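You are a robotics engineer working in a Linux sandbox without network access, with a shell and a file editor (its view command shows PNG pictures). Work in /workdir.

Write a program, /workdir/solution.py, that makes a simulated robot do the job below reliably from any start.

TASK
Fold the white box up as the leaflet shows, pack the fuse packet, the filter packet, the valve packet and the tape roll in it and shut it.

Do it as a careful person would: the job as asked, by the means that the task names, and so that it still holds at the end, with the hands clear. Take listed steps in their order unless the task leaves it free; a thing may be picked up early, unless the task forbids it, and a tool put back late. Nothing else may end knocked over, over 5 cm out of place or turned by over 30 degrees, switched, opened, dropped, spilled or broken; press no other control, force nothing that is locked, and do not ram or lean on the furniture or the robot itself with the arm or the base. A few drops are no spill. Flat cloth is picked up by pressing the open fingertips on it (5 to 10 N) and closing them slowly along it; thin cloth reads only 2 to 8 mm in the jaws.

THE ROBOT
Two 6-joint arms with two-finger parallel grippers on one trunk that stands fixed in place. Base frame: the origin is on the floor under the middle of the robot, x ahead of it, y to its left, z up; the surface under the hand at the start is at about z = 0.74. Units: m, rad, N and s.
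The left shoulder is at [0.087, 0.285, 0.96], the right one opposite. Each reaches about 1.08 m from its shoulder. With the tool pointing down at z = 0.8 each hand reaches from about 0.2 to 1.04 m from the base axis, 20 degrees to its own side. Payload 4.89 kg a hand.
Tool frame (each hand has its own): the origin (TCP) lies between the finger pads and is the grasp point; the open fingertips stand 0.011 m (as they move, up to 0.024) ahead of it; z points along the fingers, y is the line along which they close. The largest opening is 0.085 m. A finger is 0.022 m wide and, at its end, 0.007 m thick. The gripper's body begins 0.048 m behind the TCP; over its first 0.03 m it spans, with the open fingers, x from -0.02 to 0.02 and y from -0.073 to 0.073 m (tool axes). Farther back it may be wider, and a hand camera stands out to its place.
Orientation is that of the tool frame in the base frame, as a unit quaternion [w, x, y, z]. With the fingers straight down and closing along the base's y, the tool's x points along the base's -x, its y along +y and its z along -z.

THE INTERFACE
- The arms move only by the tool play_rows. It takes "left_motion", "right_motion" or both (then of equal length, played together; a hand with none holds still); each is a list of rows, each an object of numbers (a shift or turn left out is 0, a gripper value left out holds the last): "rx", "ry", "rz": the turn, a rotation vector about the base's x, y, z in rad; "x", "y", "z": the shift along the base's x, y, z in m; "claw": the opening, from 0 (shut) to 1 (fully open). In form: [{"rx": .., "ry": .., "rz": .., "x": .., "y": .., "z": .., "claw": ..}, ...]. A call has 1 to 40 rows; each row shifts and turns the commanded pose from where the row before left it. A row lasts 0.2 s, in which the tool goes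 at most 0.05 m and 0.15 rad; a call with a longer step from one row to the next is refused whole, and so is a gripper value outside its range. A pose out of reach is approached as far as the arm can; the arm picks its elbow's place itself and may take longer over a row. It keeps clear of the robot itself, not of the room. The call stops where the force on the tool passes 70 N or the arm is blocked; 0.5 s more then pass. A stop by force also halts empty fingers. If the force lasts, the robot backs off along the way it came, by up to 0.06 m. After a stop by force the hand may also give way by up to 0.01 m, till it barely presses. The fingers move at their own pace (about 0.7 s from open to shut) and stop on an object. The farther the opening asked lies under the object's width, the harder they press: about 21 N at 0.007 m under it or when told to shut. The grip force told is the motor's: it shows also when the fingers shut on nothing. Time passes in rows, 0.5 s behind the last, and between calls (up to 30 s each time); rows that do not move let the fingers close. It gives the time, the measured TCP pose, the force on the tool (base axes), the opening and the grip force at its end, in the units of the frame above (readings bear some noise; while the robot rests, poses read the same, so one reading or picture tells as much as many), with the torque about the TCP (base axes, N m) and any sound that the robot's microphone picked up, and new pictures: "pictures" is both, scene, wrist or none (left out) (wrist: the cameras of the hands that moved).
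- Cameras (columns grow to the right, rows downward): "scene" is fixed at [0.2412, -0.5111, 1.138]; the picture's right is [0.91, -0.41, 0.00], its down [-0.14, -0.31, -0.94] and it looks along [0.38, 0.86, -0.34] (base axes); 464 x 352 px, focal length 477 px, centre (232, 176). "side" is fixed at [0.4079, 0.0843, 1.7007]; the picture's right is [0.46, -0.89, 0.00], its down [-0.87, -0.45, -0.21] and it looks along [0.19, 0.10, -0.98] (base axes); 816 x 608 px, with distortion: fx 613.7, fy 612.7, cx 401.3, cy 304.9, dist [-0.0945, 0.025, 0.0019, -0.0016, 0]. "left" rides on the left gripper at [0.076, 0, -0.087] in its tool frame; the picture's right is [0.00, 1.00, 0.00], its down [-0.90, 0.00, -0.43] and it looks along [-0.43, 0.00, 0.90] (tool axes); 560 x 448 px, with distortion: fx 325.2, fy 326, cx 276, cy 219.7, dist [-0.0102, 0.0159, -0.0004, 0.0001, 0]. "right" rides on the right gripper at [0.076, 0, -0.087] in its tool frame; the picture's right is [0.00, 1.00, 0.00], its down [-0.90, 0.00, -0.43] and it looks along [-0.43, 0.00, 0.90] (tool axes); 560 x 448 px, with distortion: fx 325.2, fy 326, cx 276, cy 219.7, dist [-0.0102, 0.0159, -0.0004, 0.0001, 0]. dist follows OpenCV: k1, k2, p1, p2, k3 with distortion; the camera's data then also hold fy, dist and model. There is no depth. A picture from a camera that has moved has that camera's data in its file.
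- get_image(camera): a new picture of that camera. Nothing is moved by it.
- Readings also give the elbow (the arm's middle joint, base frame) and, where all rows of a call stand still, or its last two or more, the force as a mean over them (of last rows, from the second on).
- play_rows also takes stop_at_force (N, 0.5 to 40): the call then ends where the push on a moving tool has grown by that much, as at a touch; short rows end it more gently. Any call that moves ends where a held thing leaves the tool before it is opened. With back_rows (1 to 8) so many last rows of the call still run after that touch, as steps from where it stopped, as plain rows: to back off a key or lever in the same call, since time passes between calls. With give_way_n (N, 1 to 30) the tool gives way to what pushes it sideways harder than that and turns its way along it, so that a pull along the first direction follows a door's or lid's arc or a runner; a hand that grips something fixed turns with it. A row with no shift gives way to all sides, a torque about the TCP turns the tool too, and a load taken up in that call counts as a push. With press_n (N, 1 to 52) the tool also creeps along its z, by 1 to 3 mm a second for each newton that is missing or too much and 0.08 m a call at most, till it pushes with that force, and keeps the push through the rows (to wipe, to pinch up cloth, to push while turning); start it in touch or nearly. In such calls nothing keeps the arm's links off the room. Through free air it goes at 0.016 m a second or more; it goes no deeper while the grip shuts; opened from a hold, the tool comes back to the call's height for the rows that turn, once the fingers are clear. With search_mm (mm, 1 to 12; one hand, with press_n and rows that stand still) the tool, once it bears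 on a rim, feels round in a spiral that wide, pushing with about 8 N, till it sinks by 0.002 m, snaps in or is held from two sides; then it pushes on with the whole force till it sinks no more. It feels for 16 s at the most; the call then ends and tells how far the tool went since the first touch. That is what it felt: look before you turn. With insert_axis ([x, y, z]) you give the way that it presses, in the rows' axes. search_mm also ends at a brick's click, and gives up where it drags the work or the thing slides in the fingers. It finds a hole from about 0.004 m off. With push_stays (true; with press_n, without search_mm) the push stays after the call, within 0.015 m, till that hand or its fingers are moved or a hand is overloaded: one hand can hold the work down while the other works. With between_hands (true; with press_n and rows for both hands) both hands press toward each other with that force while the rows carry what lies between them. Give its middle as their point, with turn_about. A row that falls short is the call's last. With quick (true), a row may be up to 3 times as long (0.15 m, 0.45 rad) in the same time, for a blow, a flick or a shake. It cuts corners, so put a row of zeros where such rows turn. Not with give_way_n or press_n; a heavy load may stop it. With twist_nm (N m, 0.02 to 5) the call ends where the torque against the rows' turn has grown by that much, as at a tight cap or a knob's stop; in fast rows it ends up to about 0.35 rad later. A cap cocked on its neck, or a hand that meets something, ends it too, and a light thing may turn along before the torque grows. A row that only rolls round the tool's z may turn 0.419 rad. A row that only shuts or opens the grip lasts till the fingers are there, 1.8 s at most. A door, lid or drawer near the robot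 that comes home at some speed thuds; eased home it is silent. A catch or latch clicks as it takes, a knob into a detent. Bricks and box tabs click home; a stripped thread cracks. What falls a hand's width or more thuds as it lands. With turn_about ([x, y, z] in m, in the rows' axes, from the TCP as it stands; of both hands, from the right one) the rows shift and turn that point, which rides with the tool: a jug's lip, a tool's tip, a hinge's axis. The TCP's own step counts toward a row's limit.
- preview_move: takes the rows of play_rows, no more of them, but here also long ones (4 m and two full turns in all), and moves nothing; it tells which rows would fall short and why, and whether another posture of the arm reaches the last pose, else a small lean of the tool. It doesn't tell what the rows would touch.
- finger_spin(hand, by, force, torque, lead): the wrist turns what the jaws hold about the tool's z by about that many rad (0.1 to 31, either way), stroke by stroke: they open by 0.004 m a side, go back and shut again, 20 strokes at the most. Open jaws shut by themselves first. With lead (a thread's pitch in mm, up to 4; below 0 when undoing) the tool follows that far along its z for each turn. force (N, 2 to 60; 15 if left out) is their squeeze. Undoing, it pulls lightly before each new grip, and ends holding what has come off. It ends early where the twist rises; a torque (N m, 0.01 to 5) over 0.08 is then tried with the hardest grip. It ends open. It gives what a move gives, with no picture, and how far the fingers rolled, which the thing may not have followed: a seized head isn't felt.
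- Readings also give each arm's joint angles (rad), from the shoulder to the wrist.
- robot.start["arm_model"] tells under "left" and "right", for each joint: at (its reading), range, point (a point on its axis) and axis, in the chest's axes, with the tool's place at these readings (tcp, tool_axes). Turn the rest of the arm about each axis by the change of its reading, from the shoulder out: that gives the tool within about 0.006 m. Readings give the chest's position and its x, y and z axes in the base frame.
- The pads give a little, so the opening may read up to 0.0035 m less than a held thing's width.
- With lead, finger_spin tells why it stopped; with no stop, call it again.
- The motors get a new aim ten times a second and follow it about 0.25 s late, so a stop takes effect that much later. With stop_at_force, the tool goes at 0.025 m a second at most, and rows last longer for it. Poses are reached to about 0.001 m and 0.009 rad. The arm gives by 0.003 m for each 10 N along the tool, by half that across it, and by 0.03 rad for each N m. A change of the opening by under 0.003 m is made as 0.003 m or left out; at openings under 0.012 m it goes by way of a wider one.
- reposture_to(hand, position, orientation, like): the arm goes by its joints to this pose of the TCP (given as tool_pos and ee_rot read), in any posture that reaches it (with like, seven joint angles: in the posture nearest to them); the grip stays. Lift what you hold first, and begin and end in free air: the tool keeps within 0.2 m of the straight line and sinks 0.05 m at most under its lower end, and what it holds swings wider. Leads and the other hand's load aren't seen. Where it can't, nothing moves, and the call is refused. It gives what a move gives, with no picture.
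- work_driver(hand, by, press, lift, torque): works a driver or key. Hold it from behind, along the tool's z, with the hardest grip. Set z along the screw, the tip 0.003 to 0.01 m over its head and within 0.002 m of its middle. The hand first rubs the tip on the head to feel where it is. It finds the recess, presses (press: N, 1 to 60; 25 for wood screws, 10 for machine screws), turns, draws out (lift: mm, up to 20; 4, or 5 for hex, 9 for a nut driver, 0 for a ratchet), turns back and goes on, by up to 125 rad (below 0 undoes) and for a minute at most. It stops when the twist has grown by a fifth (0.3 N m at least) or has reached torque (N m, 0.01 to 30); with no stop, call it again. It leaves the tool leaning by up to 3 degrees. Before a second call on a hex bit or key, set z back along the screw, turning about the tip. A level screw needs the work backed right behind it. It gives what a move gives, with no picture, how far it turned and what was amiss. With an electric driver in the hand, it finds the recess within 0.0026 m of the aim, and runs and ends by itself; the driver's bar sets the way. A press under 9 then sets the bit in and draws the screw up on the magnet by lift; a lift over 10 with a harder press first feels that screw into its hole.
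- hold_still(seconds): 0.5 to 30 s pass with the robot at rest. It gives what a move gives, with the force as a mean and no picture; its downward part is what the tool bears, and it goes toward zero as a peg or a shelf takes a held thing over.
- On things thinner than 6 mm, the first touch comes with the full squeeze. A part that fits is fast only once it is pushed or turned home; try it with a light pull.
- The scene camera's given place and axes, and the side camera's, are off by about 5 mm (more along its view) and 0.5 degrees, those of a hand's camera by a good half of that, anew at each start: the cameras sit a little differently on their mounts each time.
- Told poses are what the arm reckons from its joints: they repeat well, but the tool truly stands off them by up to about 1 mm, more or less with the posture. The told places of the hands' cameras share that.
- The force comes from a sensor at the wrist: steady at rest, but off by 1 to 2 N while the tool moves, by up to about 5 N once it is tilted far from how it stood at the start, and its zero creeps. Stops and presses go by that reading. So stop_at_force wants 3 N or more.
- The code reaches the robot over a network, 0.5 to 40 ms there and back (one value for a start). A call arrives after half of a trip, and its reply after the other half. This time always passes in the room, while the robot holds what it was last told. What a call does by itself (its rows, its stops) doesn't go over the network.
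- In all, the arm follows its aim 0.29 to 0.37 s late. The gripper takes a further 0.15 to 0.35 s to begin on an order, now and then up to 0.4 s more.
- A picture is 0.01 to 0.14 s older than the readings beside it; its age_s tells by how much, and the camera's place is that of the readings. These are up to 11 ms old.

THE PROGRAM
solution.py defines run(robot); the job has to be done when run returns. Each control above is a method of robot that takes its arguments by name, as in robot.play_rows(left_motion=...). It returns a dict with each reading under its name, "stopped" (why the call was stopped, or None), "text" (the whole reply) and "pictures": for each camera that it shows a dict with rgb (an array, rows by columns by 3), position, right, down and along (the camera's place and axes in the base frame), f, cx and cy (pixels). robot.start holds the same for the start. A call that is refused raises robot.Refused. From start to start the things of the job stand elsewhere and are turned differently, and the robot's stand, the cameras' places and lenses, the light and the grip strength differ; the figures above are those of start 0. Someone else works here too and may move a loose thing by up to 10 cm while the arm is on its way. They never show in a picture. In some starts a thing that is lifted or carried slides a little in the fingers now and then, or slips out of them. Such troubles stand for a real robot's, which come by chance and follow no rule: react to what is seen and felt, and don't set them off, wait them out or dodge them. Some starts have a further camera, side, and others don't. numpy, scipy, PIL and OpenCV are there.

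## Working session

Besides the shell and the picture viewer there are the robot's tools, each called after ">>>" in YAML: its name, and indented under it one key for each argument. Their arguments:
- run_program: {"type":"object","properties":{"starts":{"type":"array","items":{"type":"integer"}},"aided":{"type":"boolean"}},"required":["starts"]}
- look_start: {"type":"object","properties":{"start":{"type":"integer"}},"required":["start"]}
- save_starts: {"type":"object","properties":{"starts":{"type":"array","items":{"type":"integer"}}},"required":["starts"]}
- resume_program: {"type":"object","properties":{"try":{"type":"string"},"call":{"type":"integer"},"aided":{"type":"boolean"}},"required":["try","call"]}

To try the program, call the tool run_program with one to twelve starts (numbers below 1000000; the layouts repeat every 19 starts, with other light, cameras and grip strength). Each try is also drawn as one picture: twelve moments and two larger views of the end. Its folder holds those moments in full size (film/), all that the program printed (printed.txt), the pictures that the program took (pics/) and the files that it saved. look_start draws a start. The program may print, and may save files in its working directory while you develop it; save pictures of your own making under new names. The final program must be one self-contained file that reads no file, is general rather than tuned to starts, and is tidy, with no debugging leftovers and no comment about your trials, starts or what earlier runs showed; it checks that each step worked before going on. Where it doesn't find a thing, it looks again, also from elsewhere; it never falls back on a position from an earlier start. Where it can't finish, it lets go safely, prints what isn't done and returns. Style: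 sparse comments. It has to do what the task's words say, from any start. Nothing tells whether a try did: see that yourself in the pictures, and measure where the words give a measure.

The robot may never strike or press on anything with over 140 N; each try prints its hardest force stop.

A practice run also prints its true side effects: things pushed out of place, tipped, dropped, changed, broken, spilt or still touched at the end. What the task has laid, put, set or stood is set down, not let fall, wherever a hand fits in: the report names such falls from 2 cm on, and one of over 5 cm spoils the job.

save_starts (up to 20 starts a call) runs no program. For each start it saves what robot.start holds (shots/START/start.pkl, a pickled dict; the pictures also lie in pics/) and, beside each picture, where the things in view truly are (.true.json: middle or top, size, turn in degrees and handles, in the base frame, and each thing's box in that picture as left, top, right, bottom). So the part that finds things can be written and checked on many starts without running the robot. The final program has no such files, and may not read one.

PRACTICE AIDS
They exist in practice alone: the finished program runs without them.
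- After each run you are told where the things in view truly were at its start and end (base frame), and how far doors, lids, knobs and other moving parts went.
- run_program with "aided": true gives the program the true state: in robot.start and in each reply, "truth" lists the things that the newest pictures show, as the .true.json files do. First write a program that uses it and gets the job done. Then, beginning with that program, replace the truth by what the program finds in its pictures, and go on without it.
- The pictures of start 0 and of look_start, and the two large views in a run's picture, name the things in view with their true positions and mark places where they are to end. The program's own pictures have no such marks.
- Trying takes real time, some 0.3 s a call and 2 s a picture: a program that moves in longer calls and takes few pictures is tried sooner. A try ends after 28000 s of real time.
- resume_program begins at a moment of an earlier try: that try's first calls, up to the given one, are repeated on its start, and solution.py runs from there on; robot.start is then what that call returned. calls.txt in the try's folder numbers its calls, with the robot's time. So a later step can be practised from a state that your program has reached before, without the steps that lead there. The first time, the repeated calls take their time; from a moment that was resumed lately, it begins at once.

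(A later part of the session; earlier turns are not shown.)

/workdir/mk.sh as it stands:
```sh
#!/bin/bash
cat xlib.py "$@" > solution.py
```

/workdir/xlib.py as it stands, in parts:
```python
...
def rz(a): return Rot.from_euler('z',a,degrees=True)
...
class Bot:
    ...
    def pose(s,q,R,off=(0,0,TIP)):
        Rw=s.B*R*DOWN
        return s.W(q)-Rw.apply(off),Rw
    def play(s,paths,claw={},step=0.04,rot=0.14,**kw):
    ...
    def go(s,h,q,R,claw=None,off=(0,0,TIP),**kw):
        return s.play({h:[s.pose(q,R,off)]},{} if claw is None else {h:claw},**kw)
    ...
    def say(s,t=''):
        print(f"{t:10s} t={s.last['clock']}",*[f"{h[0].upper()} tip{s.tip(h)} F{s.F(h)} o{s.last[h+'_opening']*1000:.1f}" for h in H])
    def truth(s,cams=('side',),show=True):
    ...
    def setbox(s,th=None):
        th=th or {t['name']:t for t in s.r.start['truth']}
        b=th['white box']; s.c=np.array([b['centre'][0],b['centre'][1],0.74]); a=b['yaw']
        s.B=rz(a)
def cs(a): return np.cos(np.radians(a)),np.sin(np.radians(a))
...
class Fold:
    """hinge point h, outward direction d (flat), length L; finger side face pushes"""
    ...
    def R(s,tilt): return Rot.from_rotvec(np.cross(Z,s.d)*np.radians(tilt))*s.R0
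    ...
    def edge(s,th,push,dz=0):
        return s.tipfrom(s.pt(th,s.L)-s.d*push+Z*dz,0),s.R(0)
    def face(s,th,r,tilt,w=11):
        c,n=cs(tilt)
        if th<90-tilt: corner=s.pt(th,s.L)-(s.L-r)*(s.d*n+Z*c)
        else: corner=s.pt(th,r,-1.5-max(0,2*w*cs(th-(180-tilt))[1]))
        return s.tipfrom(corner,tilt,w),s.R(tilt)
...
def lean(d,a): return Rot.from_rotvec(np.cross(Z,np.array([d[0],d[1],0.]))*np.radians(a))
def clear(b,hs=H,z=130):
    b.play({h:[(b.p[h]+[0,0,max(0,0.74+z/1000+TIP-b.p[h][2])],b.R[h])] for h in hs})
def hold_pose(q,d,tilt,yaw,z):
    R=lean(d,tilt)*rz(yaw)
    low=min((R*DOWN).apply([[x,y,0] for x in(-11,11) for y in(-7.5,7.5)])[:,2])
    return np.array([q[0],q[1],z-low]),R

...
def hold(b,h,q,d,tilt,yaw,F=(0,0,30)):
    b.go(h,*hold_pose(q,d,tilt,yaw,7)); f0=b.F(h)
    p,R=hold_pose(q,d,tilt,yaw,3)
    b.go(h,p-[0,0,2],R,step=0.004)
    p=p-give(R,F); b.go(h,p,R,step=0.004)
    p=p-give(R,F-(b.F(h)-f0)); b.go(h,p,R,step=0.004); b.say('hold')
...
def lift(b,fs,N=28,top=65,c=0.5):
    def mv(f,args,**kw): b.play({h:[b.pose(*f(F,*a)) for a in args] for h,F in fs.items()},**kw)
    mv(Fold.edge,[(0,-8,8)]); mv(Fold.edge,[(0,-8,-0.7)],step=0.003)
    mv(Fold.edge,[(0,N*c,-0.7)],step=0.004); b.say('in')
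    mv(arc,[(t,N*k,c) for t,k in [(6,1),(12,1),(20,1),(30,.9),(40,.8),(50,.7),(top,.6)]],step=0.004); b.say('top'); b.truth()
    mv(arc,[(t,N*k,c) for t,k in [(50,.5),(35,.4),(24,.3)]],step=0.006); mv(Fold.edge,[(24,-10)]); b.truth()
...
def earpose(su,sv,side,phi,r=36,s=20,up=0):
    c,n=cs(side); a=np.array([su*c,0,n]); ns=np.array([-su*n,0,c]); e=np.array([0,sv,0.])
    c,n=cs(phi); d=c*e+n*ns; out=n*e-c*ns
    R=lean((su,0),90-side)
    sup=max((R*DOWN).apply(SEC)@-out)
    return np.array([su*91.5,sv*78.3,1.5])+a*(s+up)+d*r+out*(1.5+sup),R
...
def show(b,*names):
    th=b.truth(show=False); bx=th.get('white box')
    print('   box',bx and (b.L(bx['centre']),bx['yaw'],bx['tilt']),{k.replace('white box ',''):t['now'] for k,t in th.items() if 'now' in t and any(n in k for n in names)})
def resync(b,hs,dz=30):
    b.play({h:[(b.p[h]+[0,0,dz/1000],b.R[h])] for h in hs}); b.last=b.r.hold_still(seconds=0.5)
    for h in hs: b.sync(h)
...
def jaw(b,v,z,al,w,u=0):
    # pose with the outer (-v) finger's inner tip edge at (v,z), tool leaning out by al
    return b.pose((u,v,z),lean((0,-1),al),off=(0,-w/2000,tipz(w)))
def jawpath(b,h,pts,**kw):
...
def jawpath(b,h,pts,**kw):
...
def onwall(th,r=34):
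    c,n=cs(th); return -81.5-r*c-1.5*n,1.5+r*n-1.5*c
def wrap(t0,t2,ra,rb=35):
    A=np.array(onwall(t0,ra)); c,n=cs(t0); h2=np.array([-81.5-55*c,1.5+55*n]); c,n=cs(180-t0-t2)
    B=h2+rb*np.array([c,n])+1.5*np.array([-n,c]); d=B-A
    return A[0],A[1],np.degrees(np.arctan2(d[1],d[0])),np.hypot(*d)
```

>>> resume_program:
  try: "016_start0"
  call: 140
  aided: true

```text
start 0: the program ran to its end; ended at 234 s after 25 calls; force stops 3, the hardest at 77 N; side effects: spares box is still touched; spares box inner is still touched; picture: runs/018_start0/film.png
truly, at the start (base frame, m): white box middle [0.522, 0.152, 0.741], turned 6.0 degrees; fuse packet middle [0.692, 0.445, 0.748], turned 167.0 degrees; white box inside top [0.522, 0.154, 0.743], turned 6.0 degrees; filter packet middle [0.735, 0.221, 0.749], turned -12.0 degrees; valve packet middle [0.734, 0.082, 0.749], turned -7.0 degrees; tape roll middle [0.668, -0.051, 0.748], turned -104.0 degrees; white box inner wall middle [0.538, -0.007, 0.741], turned to 0.0 degrees (shut 90.0, open 0.0); white box wall top middle [0.535, 0.02, 0.741], turned to -0.0 degrees (shut 90.0, open 0.0); white box lid middle [0.502, 0.357, 0.741], turned to 0.0 degrees (shut 90.0, open 0.0); white box front wall middle [0.532, 0.047, 0.741], turned to -0.0 degrees (shut 90.0, open 0.0); white box lid flap middle [0.493, 0.453, 0.741], turned to 0.0 degrees (shut 90.0, open 0.0); white box right lid wing middle [0.607, 0.371, 0.741], turned to 0.0 degrees (shut 90.0, open 0.0); white box back wall middle [0.512, 0.257, 0.741], turned to -0.0 degrees (shut 90.0, open 0.0); white box left lid wing middle [0.397, 0.35, 0.741], turned to 0.0 degrees (shut 90.0, open 0.0); white box right front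 ear middle [0.647, 0.056, 0.741], turned to -0.0 degrees (shut 90.0, open 0.0); white box left front ear middle [0.417, 0.034, 0.741], turned to -0.0 degrees (shut 90.0, open 0.0)
truly, at the end (base frame, m): white box middle [0.522, 0.158, 0.741], turned 6.0 degrees; fuse packet middle [0.692, 0.445, 0.748], turned 167.0 degrees; white box inside top [0.521, 0.16, 0.743], turned 6.0 degrees; filter packet middle [0.735, 0.221, 0.749], turned -12.0 degrees; valve packet middle [0.734, 0.082, 0.749], turned -7.0 degrees; tape roll middle [0.668, -0.051, 0.748], turned -104.0 degrees; white box wall top middle [0.531, 0.066, 0.792], turned to 2.5 degrees (shut 90.0, open 0.0); white box inner wall middle [0.529, 0.089, 0.795], turned to 99.5 degrees (shut 90.0, open 0.0); white box front wall middle [0.531, 0.072, 0.765], turned to 77.4 degrees (shut 90.0, open 0.0); white box left front ear middle [0.464, 0.072, 0.77], turned to 86.8 degrees (shut 90.0, open 0.0); white box right front ear middle [0.596, 0.088, 0.77], turned to 90.8 degrees (shut 90.0, open 0.0); white box back wall middle [0.51, 0.263, 0.742], turned to 0.0 degrees (shut 90.0, open 0.0); white box left back ear middle [0.444, 0.23, 0.77], turned to 87.2 degrees (shut 90.0, open 0.0); white box right back ear middle [0.582, 0.245, 0.77], turned to 86.4 degrees (shut 90.0, open 0.0); white box left side middle [0.426, 0.148, 0.765], turned to 80.0 degrees (shut 90.0, open 0.0); white box right side middle [0.617, 0.168, 0.765], turned to 80.0 degrees (shut 90.0, open 0.0)
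truly, parts that move: white box inner wall turns from 90 (shut) to 0 (open) degrees: 0 at the start, 0 to 99.5 on the way, 99.5 at the end; white box wall top turns from 90 (shut) to 0 (open) degrees: -0 at the start, -0 to 5.8 on the way, 2.5 at the end; white box lid turns from 90 (shut) to 0 (open) degrees: 0 at the start, 0 to 0 on the way, 0 at the end; white box front wall turns from 90 (shut) to 0 (open) degrees: -0 at the start, -0 to 93.3 on the way, 77.4 at the end; white box lid flap turns from 90 (shut) to 0 (open) degrees: 0 at the start, 0 to 0 on the way, 0 at the end; white box right lid wing turns from 90 (shut) to 0 (open) degrees: 0 at the start, 0 to 0 on the way, 0 at the end; white box back wall turns from 90 (shut) to 0 (open) degrees: -0 at the start, -0 to 0.2 on the way, 0 at the end; white box left lid wing turns from 90 (shut) to 0 (open) degrees: 0 at the start, 0 to 0 on the way, 0 at the end
5.   32.4  34.9   6. ]
           t=219.1 L tip[ 1.  16.2  4.9] F[-1.9  1.6  4. ] o0.0 R tip[  0.8 -69.2  52. ] F[-1.5  6.  23.6] o39.6
   box (array([0., 0., 1.]), 5.0, 0) {'wall top': 0.8, 'inner wall': 77.3, 'front wall': 87.3, 'back wall': 0.1, 'left front ear': 95.9, 'right front ear': 104.6, 'left side': 73.3, 'right side': 68.5}
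[-87.4  33.   17.2  26.5   6. ]
   >> stopped in row 6 (right hand): the held thing left the tool; the commanded pose is now the measured one
           t=223.8 L tip[ 0.9 16.   5.3] F[-1.1  1.   1.2] o0.0 R tip[  1.1 -68.1  50.5] F[-2.2 10.6 31.9] o32.4
   box (array([0.1, 1. , 1. ]), 6.0, 0) {'wall top': 1.5, 'inner wall': 84.9, 'front wall': 93.3, 'back wall': 0.0, 'left front ear': 105.9, 'right front ear': 118.7, 'left side': 77.4, 'right side': 75.5}
[-85.4  29.3   7.8  18.3   6. ]
           t=225.7 L tip[ 0.6 16.   5.4] F[-1.1  0.7  0.8] o0.0 R tip[  1.6 -66.   51.5] F[-7.8 15.2 47.1] o25.6
   box (array([0.1, 1. , 1. ]), 6.0, 0) {'wall top': 2.0, 'inner wall': 90.6, 'front wall': 93.0, 'back wall': 0.0, 'left front ear': 106.0, 'right front ear': 121.3, 'left side': 79.6, 'right side': 79.8}
[-84  24   0  14   5]
           t=227.4 L tip[ 0.4 16.1  5.4] F[-1.5  0.9  0.4] o0.0 R tip[  1.5 -65.7  52.2] F[-10.5  12.8  61. ] o25.2
   box (array([1.1, 0.9, 1. ]), 6.0, 0) {'wall top': 5.8, 'inner wall': 89.0, 'front wall': 93.0, 'back wall': 0.0, 'left front ear': 106.8, 'right front ear': 122.9, 'left side': 80.6, 'right side': 81.8}
[-82.5  20.    0.    0.    5. ]
   >> stopped in row 5 (right hand): the force on the tool passed its limit at 70 N (the readings are from after the stop); the commanded pose is now the measured one
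   >> stopped in row 5 (right hand): the force on the tool passed its limit at 75 N (the readings are from after the stop); the commanded pose is now the measured one
   >> stopped in row 5 (right hand): the force on the tool passed its limit at 77 N (the readings are from after the stop); the commanded pose is now the measured one
           t=232.6 L tip[ 0.9 16.   5.1] F[-2.8  1.1  1.7] o0.0 R tip[  5.3 -71.9  56.8] F[-1.3 -2.9  9.5] o0.0
   box (array([2.5, 4.8, 1. ]), 6.0, 0) {'wall top': 3.2, 'inner wall': 91.5, 'front wall': 92.4, 'back wall': 0.1, 'right front ear': 111.6, 'left front ear': 103.5, 'left side': 80.4, 'right side': 81.0}
   box (array([2.5, 4.8, 1. ]), 6.0, 0) {'wall top': 2.5, 'inner wall': 99.5, 'front wall': 77.4, 'back wall': 0.0, 'left side': 80.0, 'right side': 80.0}
```

```bash
cd /workdir; cat runs/018_start0/printed.txt | cut -c1-260 | head -30
```

```text
           t=210.6 L tip[ 0.9 16.2  3.9] F[-3.6 -0.1 37.8] o0.0 R tip[ -0.2 -53.9  64.5] F[ 0.9 -2.6  1.9] o85.1
   box (array([0., 0., 1.]), 5.0, 0) {'inner wall': 75.6, 'wall top': 0.4, 'front wall': 77.6, 'back wall': 0.2, 'left front ear': 87.2, 'right front ear': 89.5, 'left side': 71.8, 'right side': 65.3}
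[-88.   36.9  55.   48.    8. ]
           t=212.9 L tip[ 0.9 16.2  3.9] F[-2.9  0.1 37.8] o0.0 R tip[ -0.2 -71.5  56.2] F[ 0.1 -1.5  5.1] o48.8
   box (array([0., 0., 1.]), 5.0, 0) {'wall top': 0.1, 'inner wall': 71.1, 'front wall': 79.9, 'back wall': 0.2, 'left front ear': 87.4, 'right front ear': 89.4, 'left side': 71.9, 'right side': 65.7}
[-87.9  36.   44.9  40.3   5. ]
   >> stopped in row 5 (right hand): the held thing left the tool; the commanded pose is now the measured one
           t=216.7 L tip[ 0.9 16.2  4.8] F[-2.5  2.2  4.7] o0.0 R tip[  0.2 -71.   52.5] F[-2.3  0.8 12. ] o41.6
   box (array([0., 0., 1.]), 5.0, 0) {'wall top': 0.6, 'inner wall': 74.1, 'front wall': 83.1, 'back wall': 0.1, 'left front ear': 88.8, 'right front ear': 96.1, 'left side': 72.3, 'right side': 66.5}
[-87.7  35.   32.4  34.9   6. ]
           t=219.1 L tip[ 1.  16.2  4.9] F[-1.9  1.6  4. ] o0.0 R tip[  0.8 -69.2  52. ] F[-1.5  6.  23.6] o39.6
   box (array([0., 0., 1.]), 5.0, 0) {'wall top': 0.8, 'inner wall': 77.3, 'front wall': 87.3, 'back wall': 0.1, 'left front ear': 95.9, 'right front ear': 104.6, 'left side': 73.3, 'right side': 68.5}
[-87.4  33.   17.2  26.5   6. ]
   >> stopped in row 6 (right hand): the held thing left the tool; the commanded pose is now the measured one
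           t=223.8 L tip[ 0.9 16.   5.3] F[-1.1  1.   1.2] o0.0 R tip[  1.1 -68.1  50.5] F[-2.2 10.6 31.9] o32.4
   box (array([0.1, 1. , 1. ]), 6.0, 0) {'wall top': 1.5, 'inner wall': 84.9, 'front wall': 93.3, 'back wall': 0.0, 'left front ear': 105.9, 'right front ear': 118.7, 'left side': 77.4, 'right side': 75.5}
[-85.4  29.3   7.8  18.3   6. ]
           t=225.7 L tip[ 0.6 16.   5.4] F[-1.1  0.7  0.8] o0.0 R tip[  1.6 -66.   51.5] F[-7.8 15.2 47.1] o25.6
   box (array([0.1, 1. , 1. ]), 6.0, 0) {'wall top': 2.0, 'inner wall': 90.6, 'front wall': 93.0, 'back wall': 0.0, 'left front ear': 106.0, 'right front ear': 121.3, 'left side': 79.6, 'right side': 79.8}
[-84  24   0  14   5]
           t=227.4 L tip[ 0.4 16.1  5.4] F[-1.5  0.9  0.4] o0.0 R tip[  1.5 -65.7  52.2] F[-10.5  12.8  61. ] o25.2
   box (array([1.1, 0.9, 1. ]), 6.0, 0) {'wall top': 5.8, 'inner wall': 89.0, 'front wall': 93.0, 'back wall': 0.0, 'left front ear': 106.8, 'right front ear': 122.9, 'left side': 80.6, 'right side': 81.8}
[-82.5  20.    0.    0.    5. ]
   >> stopped in row 5 (right hand): the force on the tool passed its limit at 70 N (the readings are from after the stop); the commanded pose is now the measured one
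   >> stopped in row 5 (right hand): the force on the tool passed its limit at 75 N (the readings are from after the stop); the commanded pose is now the measured one
   >> stopped in row 5 (right hand): the force on the tool passed its limit at 77 N (the readings are from after the stop); the commanded pose is now the measured one
           t=232.6 L tip[ 0.9 16.   5.1] F[-2.8  1.1  1.7] o0.0 R tip[  5.3 -71.9  56.8] F[-1.3 -2.9  9.5] o0.0
   box (array([2.5, 4.8, 1. ]), 6.0, 0) {'wall top': 3.2, 'inner wall': 91.5, 'front wall': 92.4, 'back wall': 0.1, 'right front ear': 111.6, 'left front ear': 103.5, 'left side': 80.4, 'right side': 81.0}
   box (array([2.5, 4.8, 1. ]), 6.0, 0) {'wall top': 2.5, 'inner wall': 99.5, 'front wall': 77.4, 'back wall': 0.0, 'left side': 80.0, 'right side': 80.0}
```

```bash
cd /workdir
cat > e3.py <<'EOF'
def over2(b,h,F,top,tilt=25,r=35,th0=24,back=70,names=()):
    rr=lambda t:r+np.clip(t-125,0,25)*.25
    b.play({h:[b.pose(F.face(th0,r,tilt)[0]+F.d*10,F.R(tilt))]})
    b.play({h:[b.pose(*F.face(t,rr(t),tilt)) for t in np.linspace(th0,top,12)]},step=0.006); b.say('over'); show(b,*names)
    b.play({h:[b.pose(*F.face(t,rr(t),tilt)) for t in np.linspace(top,back,5)]},step=0.012); show(b,*names)
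def run(robot):
    b=Bot(robot); b.setbox(); b.B=rz(5.5)
    S={'left':Fold((91.5,0),(1,0),48.5,0),'right':Fold((-91.5,0),(-1,0),48.5,0)}
    b.play({h:[b.pose(*F.edge(0,-8,80))] for h,F in S.items()},claw={h:0 for h in H})
    lift(b,S)
    clear(b,z=70)
    for h,o,su in (('right','left',-1),('left','right',1)):
        F=S[h]
        b.play({o:[b.pose(*hold_pose((-su*28,0),(-su,0),28,0,70))],h:[b.pose(F.face(24,35,25)[0]+F.d*10+Z*50,F.R(25))]})
        hold(b,o,(-su*28,0),(-su,0),28,0,F=(0,0,25))
        over2(b,h,F,174,names=('side','ear'))
        clear(b,z=75)
    show(b,'side','ear')
    robot.hold_still(seconds=20); show(b,'side','ear')
EOF
./mk.sh e3.py
```

```text
(no output)
```

>>> run_program:
  starts: [0]
  aided: true

```text
start 0: the program ran to its end; ended at 65 s after 35 calls; force stops 0; side effects: none; picture: runs/019_start0/film.png
truly, at the start (base frame, m): white box middle [0.522, 0.152, 0.741], turned 6.0 degrees; fuse packet middle [0.692, 0.445, 0.748], turned 167.0 degrees; white box inside top [0.522, 0.154, 0.743], turned 6.0 degrees; filter packet middle [0.735, 0.221, 0.749], turned -12.0 degrees; valve packet middle [0.734, 0.082, 0.749], turned -7.0 degrees; tape roll middle [0.668, -0.051, 0.748], turned -104.0 degrees; white box inner wall middle [0.538, -0.007, 0.741], turned to 0.0 degrees (shut 90.0, open 0.0); white box wall top middle [0.535, 0.02, 0.741], turned to -0.0 degrees (shut 90.0, open 0.0); white box lid middle [0.502, 0.357, 0.741], turned to 0.0 degrees (shut 90.0, open 0.0); white box front wall middle [0.532, 0.047, 0.741], turned to -0.0 degrees (shut 90.0, open 0.0); white box lid flap middle [0.493, 0.453, 0.741], turned to 0.0 degrees (shut 90.0, open 0.0); white box right lid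 wing middle [0.607, 0.371, 0.741], turned to 0.0 degrees (shut 90.0, open 0.0); white box back wall middle [0.512, 0.257, 0.741], turned to -0.0 degrees (shut 90.0, open 0.0); white box left lid wing middle [0.397, 0.35, 0.741], turned to 0.0 degrees (shut 90.0, open 0.0); white box right front ear middle [0.647, 0.056, 0.741], turned to -0.0 degrees (shut 90.0, open 0.0); white box left front ear middle [0.417, 0.034, 0.741], turned to -0.0 degrees (shut 90.0, open 0.0)
truly, at the end (base frame, m): white box middle [0.521, 0.152, 0.741], turned 5.0 degrees; fuse packet middle [0.692, 0.445, 0.748], turned 167.0 degrees; white box inside top [0.521, 0.154, 0.743], turned 5.0 degrees; filter packet middle [0.735, 0.221, 0.749], turned -12.0 degrees; valve packet middle [0.734, 0.082, 0.749], turned -7.0 degrees; tape roll middle [0.668, -0.051, 0.748], turned -104.0 degrees; white box right side middle [0.618, 0.161, 0.765], turned to 76.2 degrees (shut 90.0, open 0.0); white box left side middle [0.424, 0.143, 0.765], turned to 76.1 degrees (shut 90.0, open 0.0); white box right back ear middle [0.616, 0.265, 0.763], turned to -17.5 degrees (shut 90.0, open 0.0); white box right front ear middle [0.636, 0.056, 0.763], turned to -17.6 degrees (shut 90.0, open 0.0); white box left front ear middle [0.425, 0.037, 0.763], turned to -18.1 degrees (shut 90.0, open 0.0); white box left back ear middle [0.407, 0.246, 0.763], turned to -18.1 degrees (shut 90.0, open 0.0); white box front wall middle [0.53, 0.047, 0.742], turned to 0.1 degrees (shut 90.0, open 0.0); white box back wall middle [0.511, 0.257, 0.742], turned to 0.1 degrees (shut 90.0, open 0.0); white box wall top middle [0.533, 0.019, 0.742], turned to -0.0 degrees (shut 90.0, open 0.0); white box inner wall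 middle [0.535, -0.007, 0.742], turned to -0.0 degrees (shut 90.0, open 0.0)
truly, parts that move: white box inner wall turns from 90 (shut) to 0 (open) degrees: 0 at the start, 0 to 0 on the way, -0 at the end; white box wall top turns from 90 (shut) to 0 (open) degrees: -0 at the start, -0 to -0 on the way, -0 at the end; white box lid turns from 90 (shut) to 0 (open) degrees: 0 at the start, 0 to 0 on the way, 0 at the end; white box front wall turns from 90 (shut) to 0 (open) degrees: -0 at the start, -0 to 0.1 on the way, 0.1 at the end; white box lid flap turns from 90 (shut) to 0 (open) degrees: 0 at the start, 0 to 0 on the way, 0 at the end; white box right lid wing turns from 90 (shut) to 0 (open) degrees: 0 at the start, 0 to 0 on the way, 0 at the end; white box back wall turns from 90 (shut) to 0 (open) degrees: -0 at the start, -0 to 0.2 on the way, 0.1 at the end; white box left lid wing turns from 90 (shut) to 0 (open) degrees: 0 at the start, 0 to 0 on the way, 0 at the end
in         t=6.8 L tip[150.2   0.3   3.5] F[36.8 -0.3  0.6] o0.0 R tip[-150.6   -0.1    0.2] F[-36.2  -0.7  10.5] o0.0
top        t=10.4 L tip[124.3  -0.1  43.9] F[8.5 1.7 7.6] o0.0 R tip[-123.9    0.2   43.6] F[-8.9 -1.7  8. ] o0.0
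   box (array([0.1, 1. , 1. ]), 6.0, 0) {'left side': 63.8, 'right side': 65.4}
   box (array([0., 0., 2.]), 6.0, 0) {'right side': 24.2, 'left side': 24.0}
hold       t=19.7 L tip[28.2 -0.4  7.4] F[ 3.7  2.7 16.5] o0.0 R tip[-150.9   -0.4   53.4] F[-1.2 -0.3 -0.3] o0.0
over       t=25.9 L tip[28.8 -0.6  7.4] F[ 6.2  2.2 14.6] o0.0 R tip[-66.6   1.2  17.9] F[-18.4  -2.5  16.7] o0.0
   box (array([2.1, 0.8, 1. ]), 5.0, 0) {'left side': 148.4, 'right side': 24.2, 'left back ear': -30.1, 'left front ear': -30.1, 'right front ear': -0.0, 'right back ear': 0.0}
   box (array([2.1, 0.8, 1. ]), 5.0, 0) {'left side': 76.2, 'right side': 24.2, 'left front ear': -18.1, 'left back ear': -18.1, 'right front ear': -0.0, 'right back ear': 0.0}
hold       t=34.6 L tip[150.8  -0.6  52. ] F[-0.1  0.8 -0.4] o0.0 R tip[-28.    0.1   7.5] F[ 0.9 -0.9 21.9] o0.0
over       t=40.9 L tip[68.9 -0.4 17.7] F[16.7  1.6 16.6] o0.0 R tip[-29.5   0.3   7.6] F[-3.6 -0.8 22.5] o0.0
   box (array([-1. ,  0.1,  1. ]), 5.0, 0) {'right side': 148.2, 'left side': 76.1, 'right front ear': -29.5, 'right back ear': -29.5, 'left back ear': -18.1, 'left front ear': -18.1}
   box (array([-1. ,  0.1,  1. ]), 5.0, 0) {'right side': 76.3, 'left side': 76.1, 'right front ear': -17.6, 'right back ear': -17.5, 'left back ear': -18.1, 'left front ear': -18.1}
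   box (array([-1. ,  0.1,  1. ]), 5.0, 0) {'right side': 76.2, 'left side': 76.1, 'right back ear': -17.5, 'right front ear': -17.6, 'left front ear': -18.1, 'left back ear': -18.1}
   box (array([-1. ,  0.1,  1. ]), 5.0, 0) {'right side': 76.2, 'left side': 76.1, 'right back ear': -17.5, 'right front ear': -17.6, 'left front ear': -18.1, 'left back ear': -18.1}
```

```bash
cd /workdir; cat runs/019_start0/printed.txt | cut -c1-260 | head -30; tail -3 runs/019_start0/calls.txt
```

```text
in         t=6.8 L tip[150.2   0.3   3.5] F[36.8 -0.3  0.6] o0.0 R tip[-150.6   -0.1    0.2] F[-36.2  -0.7  10.5] o0.0
top        t=10.4 L tip[124.3  -0.1  43.9] F[8.5 1.7 7.6] o0.0 R tip[-123.9    0.2   43.6] F[-8.9 -1.7  8. ] o0.0
   box (array([0.1, 1. , 1. ]), 6.0, 0) {'left side': 63.8, 'right side': 65.4}
   box (array([0., 0., 2.]), 6.0, 0) {'right side': 24.2, 'left side': 24.0}
hold       t=19.7 L tip[28.2 -0.4  7.4] F[ 3.7  2.7 16.5] o0.0 R tip[-150.9   -0.4   53.4] F[-1.2 -0.3 -0.3] o0.0
over       t=25.9 L tip[28.8 -0.6  7.4] F[ 6.2  2.2 14.6] o0.0 R tip[-66.6   1.2  17.9] F[-18.4  -2.5  16.7] o0.0
   box (array([2.1, 0.8, 1. ]), 5.0, 0) {'left side': 148.4, 'right side': 24.2, 'left back ear': -30.1, 'left front ear': -30.1, 'right front ear': -0.0, 'right back ear': 0.0}
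   box (array([2.1, 0.8, 1. ]), 5.0, 0) {'left side': 76.2, 'right side': 24.2, 'left front ear': -18.1, 'left back ear': -18.1, 'right front ear': -0.0, 'right back ear': 0.0}
hold       t=34.6 L tip[150.8  -0.6  52. ] F[-0.1  0.8 -0.4] o0.0 R tip[-28.    0.1   7.5] F[ 0.9 -0.9 21.9] o0.0
over       t=40.9 L tip[68.9 -0.4 17.7] F[16.7  1.6 16.6] o0.0 R tip[-29.5   0.3   7.6] F[-3.6 -0.8 22.5] o0.0
   box (array([-1. ,  0.1,  1. ]), 5.0, 0) {'right side': 148.2, 'left side': 76.1, 'right front ear': -29.5, 'right back ear': -29.5, 'left back ear': -18.1, 'left front ear': -18.1}
   box (array([-1. ,  0.1,  1. ]), 5.0, 0) {'right side': 76.3, 'left side': 76.1, 'right front ear': -17.6, 'right back ear': -17.5, 'left back ear': -18.1, 'left front ear': -18.1}
   box (array([-1. ,  0.1,  1. ]), 5.0, 0) {'right side': 76.2, 'left side': 76.1, 'right back ear': -17.5, 'right front ear': -17.6, 'left front ear': -18.1, 'left back ear': -18.1}
   box (array([-1. ,  0.1,  1. ]), 5.0, 0) {'right side': 76.2, 'left side': 76.1, 'right back ear': -17.5, 'right front ear': -17.6, 'left front ear': -18.1, 'left back ear': -18.1}
33 44.4 s get_image
34 64.9 s hold_still
35 65.0 s get_image
```

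```bash
cd /workdir; cat >> xlib.py <<'EOF'
def over2(b,h,F,top,tilt=25,r=35,th0=24,back=70,names=(),dwell=0):
    rr=lambda t:r+np.clip(t-125,0,25)*.25
    b.play({h:[b.pose(F.face(th0,r,tilt)[0]+F.d*10,F.R(tilt))]})
    b.play({h:[b.pose(*F.face(t,rr(t),tilt)) for t in np.linspace(th0,top,12)]},step=0.006)
    if dwell: b.last=b.r.hold_still(seconds=dwell)
    b.say('over'); show(b,*names)
    b.play({h:[b.pose(*F.face(t,rr(t),tilt)) for t in np.linspace(top,back,5)]},step=0.012); show(b,*names)
def ear2(b,h,su,sv,side,top=172,s=20,start=-35,dwell=0,names=('side','ear')):
    b.go(h,*earpose(su,sv,side,start,s=s,up=55))
    b.go(h,*earpose(su,sv,side,start,s=s))
    b.play({h:[b.pose(*earpose(su,sv,side,p,s=s)) for p in np.linspace(start+10,top,14)]},step=0.012)
    if dwell: b.last=b.r.hold_still(seconds=dwell)
    b.say('ear'); show(b,*names)
    b.play({h:[b.pose(*earpose(su,sv,side,p,s=s)) for p in np.linspace(top,50,6)]+[b.pose(*earpose(su,sv,side,50,s=s,up=55))]},step=0.02); show(b,*names)
EOF
cat > e3.py <<'EOF'
def run(robot):
    b=Bot(robot); b.setbox(b.truth(show=False)); b.B=rz(5.5)
    S={'left':Fold((91.5,0),(1,0),48.5,0),'right':Fold((-91.5,0),(-1,0),48.5,0)}
    for h,o,su,dw in (('right','left',-1,(5,10,25)),('left','right',1,(30,))):
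        F=S[h]
        b.play({o:[b.pose(*hold_pose((-su*15,0),(-su,0),25,0,70))],h:[b.pose(F.face(70,35,25)[0]+F.d*10+Z*50,F.R(25))]})
        hold(b,o,(-su*15,0),(-su,0),25,0,F=(0,0,25))
        for d in dw: over2(b,h,F,165,th0=70,names=('side',),dwell=d)
        clear(b,z=75)
    show(b,'side','ear')
    b.play({'left':[b.pose(*hold_pose((0,50),(0,1),30,0,80))],'right':[b.pose(*earpose(-1,-1,85,-35,up=70))]})
    hold(b,'left',(0,50),(0,1),30,0,F=(0,0,25))
    ear2(b,'right',-1,-1,85,top=150,s=8,names=('side','front ear'))
    clear(b,['right'],z=90)
    ear2(b,'right',1,-1,85,top=150,s=8,names=('side','front ear'))
    clear(b,['right'],z=90)
EOF
./mk.sh e3.py
```

```text
(no output)
```

>>> resume_program:
  try: "019_start0"
  call: 33
  aided: true

```text
start 0: the program ran to its end; ended at 183 s after 57 calls; force stops 0; side effects: spares box is still touched; picture: runs/020_start0/film.png
truly, at the start (base frame, m): white box middle [0.522, 0.152, 0.741], turned 6.0 degrees; fuse packet middle [0.692, 0.445, 0.748], turned 167.0 degrees; white box inside top [0.522, 0.154, 0.743], turned 6.0 degrees; filter packet middle [0.735, 0.221, 0.749], turned -12.0 degrees; valve packet middle [0.734, 0.082, 0.749], turned -7.0 degrees; tape roll middle [0.668, -0.051, 0.748], turned -104.0 degrees; white box inner wall middle [0.538, -0.007, 0.741], turned to 0.0 degrees (shut 90.0, open 0.0); white box wall top middle [0.535, 0.02, 0.741], turned to -0.0 degrees (shut 90.0, open 0.0); white box lid middle [0.502, 0.357, 0.741], turned to 0.0 degrees (shut 90.0, open 0.0); white box front wall middle [0.532, 0.047, 0.741], turned to -0.0 degrees (shut 90.0, open 0.0); white box lid flap middle [0.493, 0.453, 0.741], turned to 0.0 degrees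 (shut 90.0, open 0.0); white box right lid wing middle [0.607, 0.371, 0.741], turned to 0.0 degrees (shut 90.0, open 0.0); white box back wall middle [0.512, 0.257, 0.741], turned to -0.0 degrees (shut 90.0, open 0.0); white box left lid wing middle [0.397, 0.35, 0.741], turned to 0.0 degrees (shut 90.0, open 0.0); white box right front ear middle [0.647, 0.056, 0.741], turned to -0.0 degrees (shut 90.0, open 0.0); white box left front ear middle [0.417, 0.034, 0.741], turned to -0.0 degrees (shut 90.0, open 0.0)
truly, at the end (base frame, m): white box middle [0.521, 0.152, 0.741], turned 5.0 degrees; fuse packet middle [0.692, 0.445, 0.748], turned 167.0 degrees; white box inside top [0.521, 0.154, 0.743], turned 5.0 degrees; filter packet middle [0.735, 0.221, 0.749], turned -12.0 degrees; valve packet middle [0.734, 0.082, 0.749], turned -7.0 degrees; tape roll middle [0.668, -0.051, 0.748], turned -104.0 degrees; white box back wall middle [0.512, 0.258, 0.741], turned to 0.1 degrees (shut 90.0, open 0.0); white box right front ear middle [0.594, 0.073, 0.768], turned to 76.5 degrees (shut 90.0, open 0.0); white box left side middle [0.427, 0.144, 0.765], turned to 84.0 degrees (shut 90.0, open 0.0); white box right side middle [0.615, 0.161, 0.766], turned to 84.0 degrees (shut 90.0, open 0.0); white box left back ear middle [0.404, 0.243, 0.764], turned to -32.5 degrees (shut 90.0, open 0.0); white box right back ear middle [0.62, 0.263, 0.764], turned to -32.2 degrees (shut 90.0, open 0.0); white box front wall middle [0.53, 0.047, 0.742], turned to -0.0 degrees (shut 90.0, open 0.0); white box wall top middle [0.533, 0.02, 0.742], turned to 0.0 degrees (shut 90.0, open 0.0); white box inner wall middle [0.535, -0.007, 0.742], turned to 0.0 degrees (shut 90.0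, open 0.0); white box lid middle [0.503, 0.358, 0.742], turned to -0.1 degrees (shut 90.0, open 0.0)
truly, parts that move: white box inner wall turns from 90 (shut) to 0 (open) degrees: 0 at the start, 0 to 0 on the way, 0 at the end; white box wall top turns from 90 (shut) to 0 (open) degrees: -0 at the start, -0 to -0 on the way, 0 at the end; white box lid turns from 90 (shut) to 0 (open) degrees: 0 at the start, -0.1 to 0 on the way, -0.1 at the end; white box front wall turns from 90 (shut) to 0 (open) degrees: -0 at the start, -0 to 0.1 on the way, -0 at the end; white box lid flap turns from 90 (shut) to 0 (open) degrees: 0 at the start, 0 to 0 on the way, 0 at the end; white box right lid wing turns from 90 (shut) to 0 (open) degrees: 0 at the start, 0 to 0 on the way, 0 at the end; white box back wall turns from 90 (shut) to 0 (open) degrees: -0 at the start, -0 to 0.2 on the way, 0.1 at the end; white box left lid wing turns from 90 (shut) to 0 (open) degrees: 0 at the start, 0 to 0 on the way, 0 at the end
hold       t=49.8 L tip[15.5 -0.3  6.9] F[ 0.3 -1.2 21.2] o0.0 R tip[-125.2   -0.4   79.4] F[-0.6  0.3 -0.6] o0.0
over       t=60.8 L tip[15.9 -0.3  6.9] F[ 2.1  0.8 20.5] o0.0 R tip[-64.2   0.1  15.3] F[-7.5  0.3  5.7] o0.0
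   box (array([ 1. , -0.1,  1. ]), 5.0, 0) {'left side': 154.2, 'right side': 76.2}
   box (array([ 1. , -0.1,  1. ]), 5.0, 0) {'left side': 90.4, 'right side': 76.2}
over       t=79.2 L tip[16.1 -0.3  6.9] F[ 2.6  0.8 20.5] o0.0 R tip[-65.    0.4  14.7] F[-8.4 -0.9  6.2] o0.0
   box (array([ 1. , -0.1,  1. ]), 5.0, 0) {'left side': 154.7, 'right side': 76.2}
   box (array([ 1. , -0.1,  1. ]), 5.0, 0) {'left side': 92.4, 'right side': 76.2}
over       t=111.7 L tip[16.3 -0.3  6.8] F[ 3.1  0.8 19.9] o0.0 R tip[-64.9   0.7  14.7] F[-6.5  0.4  5.6] o0.0
   box (array([ 1. , -0.1,  1. ]), 5.0, 0) {'left side': 154.3, 'right side': 76.2}
   box (array([ 1. , -0.1,  1. ]), 5.0, 0) {'left side': 92.4, 'right side': 76.1}
hold       t=120.3 L tip[124.8  -0.9  79.5] F[-0.7  0.5  0.4] o0.0 R tip[-15.2   0.4   7. ] F[-1.3 -0.1 21.2] o0.0
over       t=155.5 L tip[65.  -0.4 15.7] F[4.7 0.8 5.6] o0.0 R tip[-15.8   0.5   7. ] F[-2.1  0.  21.6] o0.0
   box (array([0., 0., 1.]), 5.0, 0) {'right side': 154.4, 'left side': 92.4}
   box (array([0., 0., 1.]), 5.0, 0) {'right side': 92.4, 'left side': 92.4}
   box (array([0., 0., 1.]), 5.0, 0) {'right side': 92.3, 'left side': 92.4, 'right back ear': -32.2, 'right front ear': -32.2, 'left front ear': -32.5, 'left back ear': -32.6}
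hold       t=164.8 L tip[ 0.2 49.3  3.3] F[-2.6  0.2 21.1] o0.0 R tip[-132.   -98.5   88.1] F[-0.1  0.5  0. ] o0.0
ear        t=170.1 L tip[ 0.2 49.4  3.3] F[-2.6  0.2 21.1] o0.0 R tip[-62.5 -54.4  12.1] F[-0.2 -1.1  0.5] o0.0
   box (array([0., 0., 1.]), 5.0, 0) {'left front ear': 149.5, 'left side': 85.2, 'right side': 92.3}
   box (array([0., 0., 1.]), 5.0, 0) {'left front ear': 76.6, 'right side': 92.3, 'left side': 84.0}
ear        t=179.7 L tip[ 0.2 49.4  3.3] F[-1.8  2.1 21.5] o0.0 R tip[ 61.2 -53.9  12.3] F[-0.4 -0.5  0.7] o0.0
   box (array([0., 0., 1.]), 5.0, 0) {'right front ear': 148.8, 'right side': 84.6, 'left side': 84.0, 'left front ear': 76.6}
   box (array([0., 0., 1.]), 5.0, 0) {'right front ear': 76.5, 'left side': 84.0, 'right side': 84.0}
```

```bash
cd /workdir; cat runs/020_start0/printed.txt | cut -c1-260 | head -30; tail -3 runs/020_start0/calls.txt
```

```text
hold       t=49.8 L tip[15.5 -0.3  6.9] F[ 0.3 -1.2 21.2] o0.0 R tip[-125.2   -0.4   79.4] F[-0.6  0.3 -0.6] o0.0
over       t=60.8 L tip[15.9 -0.3  6.9] F[ 2.1  0.8 20.5] o0.0 R tip[-64.2   0.1  15.3] F[-7.5  0.3  5.7] o0.0
   box (array([ 1. , -0.1,  1. ]), 5.0, 0) {'left side': 154.2, 'right side': 76.2}
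   box (array([ 1. , -0.1,  1. ]), 5.0, 0) {'left side': 90.4, 'right side': 76.2}
over       t=79.2 L tip[16.1 -0.3  6.9] F[ 2.6  0.8 20.5] o0.0 R tip[-65.    0.4  14.7] F[-8.4 -0.9  6.2] o0.0
   box (array([ 1. , -0.1,  1. ]), 5.0, 0) {'left side': 154.7, 'right side': 76.2}
   box (array([ 1. , -0.1,  1. ]), 5.0, 0) {'left side': 92.4, 'right side': 76.2}
over       t=111.7 L tip[16.3 -0.3  6.8] F[ 3.1  0.8 19.9] o0.0 R tip[-64.9   0.7  14.7] F[-6.5  0.4  5.6] o0.0
   box (array([ 1. , -0.1,  1. ]), 5.0, 0) {'left side': 154.3, 'right side': 76.2}
   box (array([ 1. , -0.1,  1. ]), 5.0, 0) {'left side': 92.4, 'right side': 76.1}
hold       t=120.3 L tip[124.8  -0.9  79.5] F[-0.7  0.5  0.4] o0.0 R tip[-15.2   0.4   7. ] F[-1.3 -0.1 21.2] o0.0
over       t=155.5 L tip[65.  -0.4 15.7] F[4.7 0.8 5.6] o0.0 R tip[-15.8   0.5   7. ] F[-2.1  0.  21.6] o0.0
   box (array([0., 0., 1.]), 5.0, 0) {'right side': 154.4, 'left side': 92.4}
   box (array([0., 0., 1.]), 5.0, 0) {'right side': 92.4, 'left side': 92.4}
   box (array([0., 0., 1.]), 5.0, 0) {'right side': 92.3, 'left side': 92.4, 'right back ear': -32.2, 'right front ear': -32.2, 'left front ear': -32.5, 'left back ear': -32.6}
hold       t=164.8 L tip[ 0.2 49.3  3.3] F[-2.6  0.2 21.1] o0.0 R tip[-132.   -98.5   88.1] F[-0.1  0.5  0. ] o0.0
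ear        t=170.1 L tip[ 0.2 49.4  3.3] F[-2.6  0.2 21.1] o0.0 R tip[-62.5 -54.4  12.1] F[-0.2 -1.1  0.5] o0.0
   box (array([0., 0., 1.]), 5.0, 0) {'left front ear': 149.5, 'left side': 85.2, 'right side': 92.3}
   box (array([0., 0., 1.]), 5.0, 0) {'left front ear': 76.6, 'right side': 92.3, 'left side': 84.0}
ear        t=179.7 L tip[ 0.2 49.4  3.3] F[-1.8  2.1 21.5] o0.0 R tip[ 61.2 -53.9  12.3] F[-0.4 -0.5  0.7] o0.0
   box (array([0., 0., 1.]), 5.0, 0) {'right front ear': 148.8, 'right side': 84.6, 'left side': 84.0, 'left front ear': 76.6}
   box (array([0., 0., 1.]), 5.0, 0) {'right front ear': 76.5, 'left side': 84.0, 'right side': 84.0}
88 182.1 s play_rows
89 182.2 s get_image
90 183.0 s play_rows
```

```bash
cd /workdir
grep -n "inner\|lift\|over" runs/015_start0/solution.py | tail -12; sed -n '/^def run/,$p' runs/015_start0/solution.py;  sed -n '/^def run/,$p' runs/013_start0/solution.py
```

```text
107:def lift(b,fs,N=28,top=65,c=0.5):
113:def over(b,h,F,top,tilt=25,r=35,th0=24,back=55):
115:    b.play({h:[b.pose(*F.face(t,r+max(0,t-125)*.3,tilt)) for t in np.linspace(th0,top,10)]},step=0.006); b.say('over'); b.truth()
def run(robot):
    b=Bot(robot); b.setbox(b.truth(show=False))
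    b.say()
    resync(b,['left'])
    hold(b,'left',(0,30),(0,1),30,0,F=(0,0,30))
    I=Fold((0,-136.4),(0,-1),45,90)
    h='right'; tilt=25; r=33
    b.play({h:[b.pose(I.face(24,r,tilt)[0]+I.d*10,I.R(tilt))]})
    for ts in ([24,40,55,70,85],[100,115],[130],[145],[160],[170]):
        b.play({h:[b.pose(*I.face(t,r+max(0,t-125)*.3,tilt)) for t in ts]},step=0.006); b.say(str(ts[-1])); show(b,'wall')
    b.play({h:[b.pose(*I.face(t,r+max(0,t-125)*.3,tilt)) for t in np.linspace(170,55,5)]},step=0.012); b.truth()
    robot.get_image(camera='left'); robot.get_image(camera='scene')
def run(robot):
    b=Bot(robot); b.setbox(b.truth(show=False))
    b.play({'left':[b.pose(*hold_pose((0,50),(0,1),30,0,100))],'right':[b.pose(*earpose(-1,-1,75,-20,up=70))]})
    hold(b,'left',(0,50),(0,1),30,0)
    ear(b,'right',-1,-1,75)
    ear(b,'right',1,-1,73)
    clear(b,z=90)
    b.play({'right':[b.pose(*hold_pose((0,-45),(0,-1),30,0,90))],'left':[b.pose(*earpose(1,1,73,-20,up=70))]})
    hold(b,'right',(0,-45),(0,-1),30,0)
    ear(b,'left',1,1,73)
    ear(b,'left',-1,1,75)
    clear(b,z=90)
    b.setbox(b.truth())
    I=Fold((0,-133),(0,-1),48.5,90)
    b.play({'left':[b.pose(*hold_pose((0,-10),(0,1),25,0,90))],'right':[b.pose(*I.edge(0,-8,90))]})
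    hold(b,'left',(0,-10),(0,1),25,0,F=(0,5,48))
    lift(b,{'right':I},N=20,top=70,c=0.6)
```

```bash
cd /workdir; cat >> xlib.py <<'EOF'
def pin(th,al,g=14):
    c,n=cs(th); h2=np.array([0,-81.5-55*c,1.5+55*n]); c,n=cs(al)
    return h2+g*np.array([0,-n,c]),lean((0,-1),al)
EOF
cat > e3.py <<'EOF'
def run(robot):
    b=Bot(robot); b.setbox(b.truth(show=False)); b.B=rz(5.4)
    resync(b,['left'],40); clear(b,z=90)
    b.play({'right':[b.pose(*hold_pose((0,-45),(0,-1),30,0,90))],'left':[b.pose(*earpose(1,1,85,-50,up=70))]})
    hold(b,'right',(0,-45),(0,-1),30,0,F=(0,0,20))
    ear2(b,'left',1,1,85,top=150,s=8,start=-50,names=('side','back ear'))
    clear(b,['left'],z=90)
    ear2(b,'left',-1,1,85,top=150,s=8,start=-50,names=('side','back ear'))
    clear(b,z=90)
    I=Fold((0,-133),(0,-1),48.5,90)
    b.play({'left':[b.pose(*hold_pose((0,-10),(0,1),25,0,90))],'right':[b.pose(*I.edge(0,-8,90))]})
    hold(b,'left',(0,-10),(0,1),25,0,F=(0,5,48))
    lift(b,{'right':I},N=20,top=70,c=0.6)
    clear(b,['left'],z=20)
    hold(b,'left',(0,25),(0,1),35,0,F=(0,0,30))
    I=Fold((0,-136.4),(0,-1),45,90); h='right'
    over2(b,h,I,165,r=33,back=55,names=('wall',))
    clear(b,[h],z=80)
    p,R=pin(0,8,70); b.go(h,p,R,claw=0.45)
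    b.go(h,*pin(0,8),step=0.02); b.go(h,*pin(0,8),claw=0); b.say('pinch')
    b.play({h:[b.pose(*pin(*x)) for x in [(10,2),(20,-3),(30,-8),(40,-12),(50,-16),(60,-20)]]},step=0.004); b.say(); show(b,'wall')
    b.play({h:[b.pose(*pin(*x)) for x in [(45,-17),(25,-12)]]},step=0.006); b.go(h,*pin(25,-12),claw=1); b.say(); show(b,'wall')
    b.go(h,*pin(25,-12,40))
    b.play({h:[jaw(b,-150,40,20,85),jaw(b,-135,20,45,85),jaw(b,-122,8,45,85)]},step=0.02)
    b.play({h:[jaw(b,*x,55,85) for x in [(-115,10),(-111,17),onwall(45,36),onwall(66,36),onwall(82,36)]]},step=0.004); b.say(); show(b,'wall','front ear','side')
    b.w=85
    for pt in [(*onwall(82,36),55,48,8),(*wrap(82,85,35,31),5),(*wrap(82,105,34,31),6),(*wrap(82,130,32,31),6),(*wrap(85,150,28,31),6),(-84,24,0,14,5),(-82.5,20,0,0,5)]:
        print(np.array(pt)); jawpath(b,h,[pt]); b.say(); show(b,'wall','front ear','side')
        if b.F(h)[2]>45: break
    robot.get_image(camera='right')
EOF
./mk.sh e3.py
```

```text
(no output)
```

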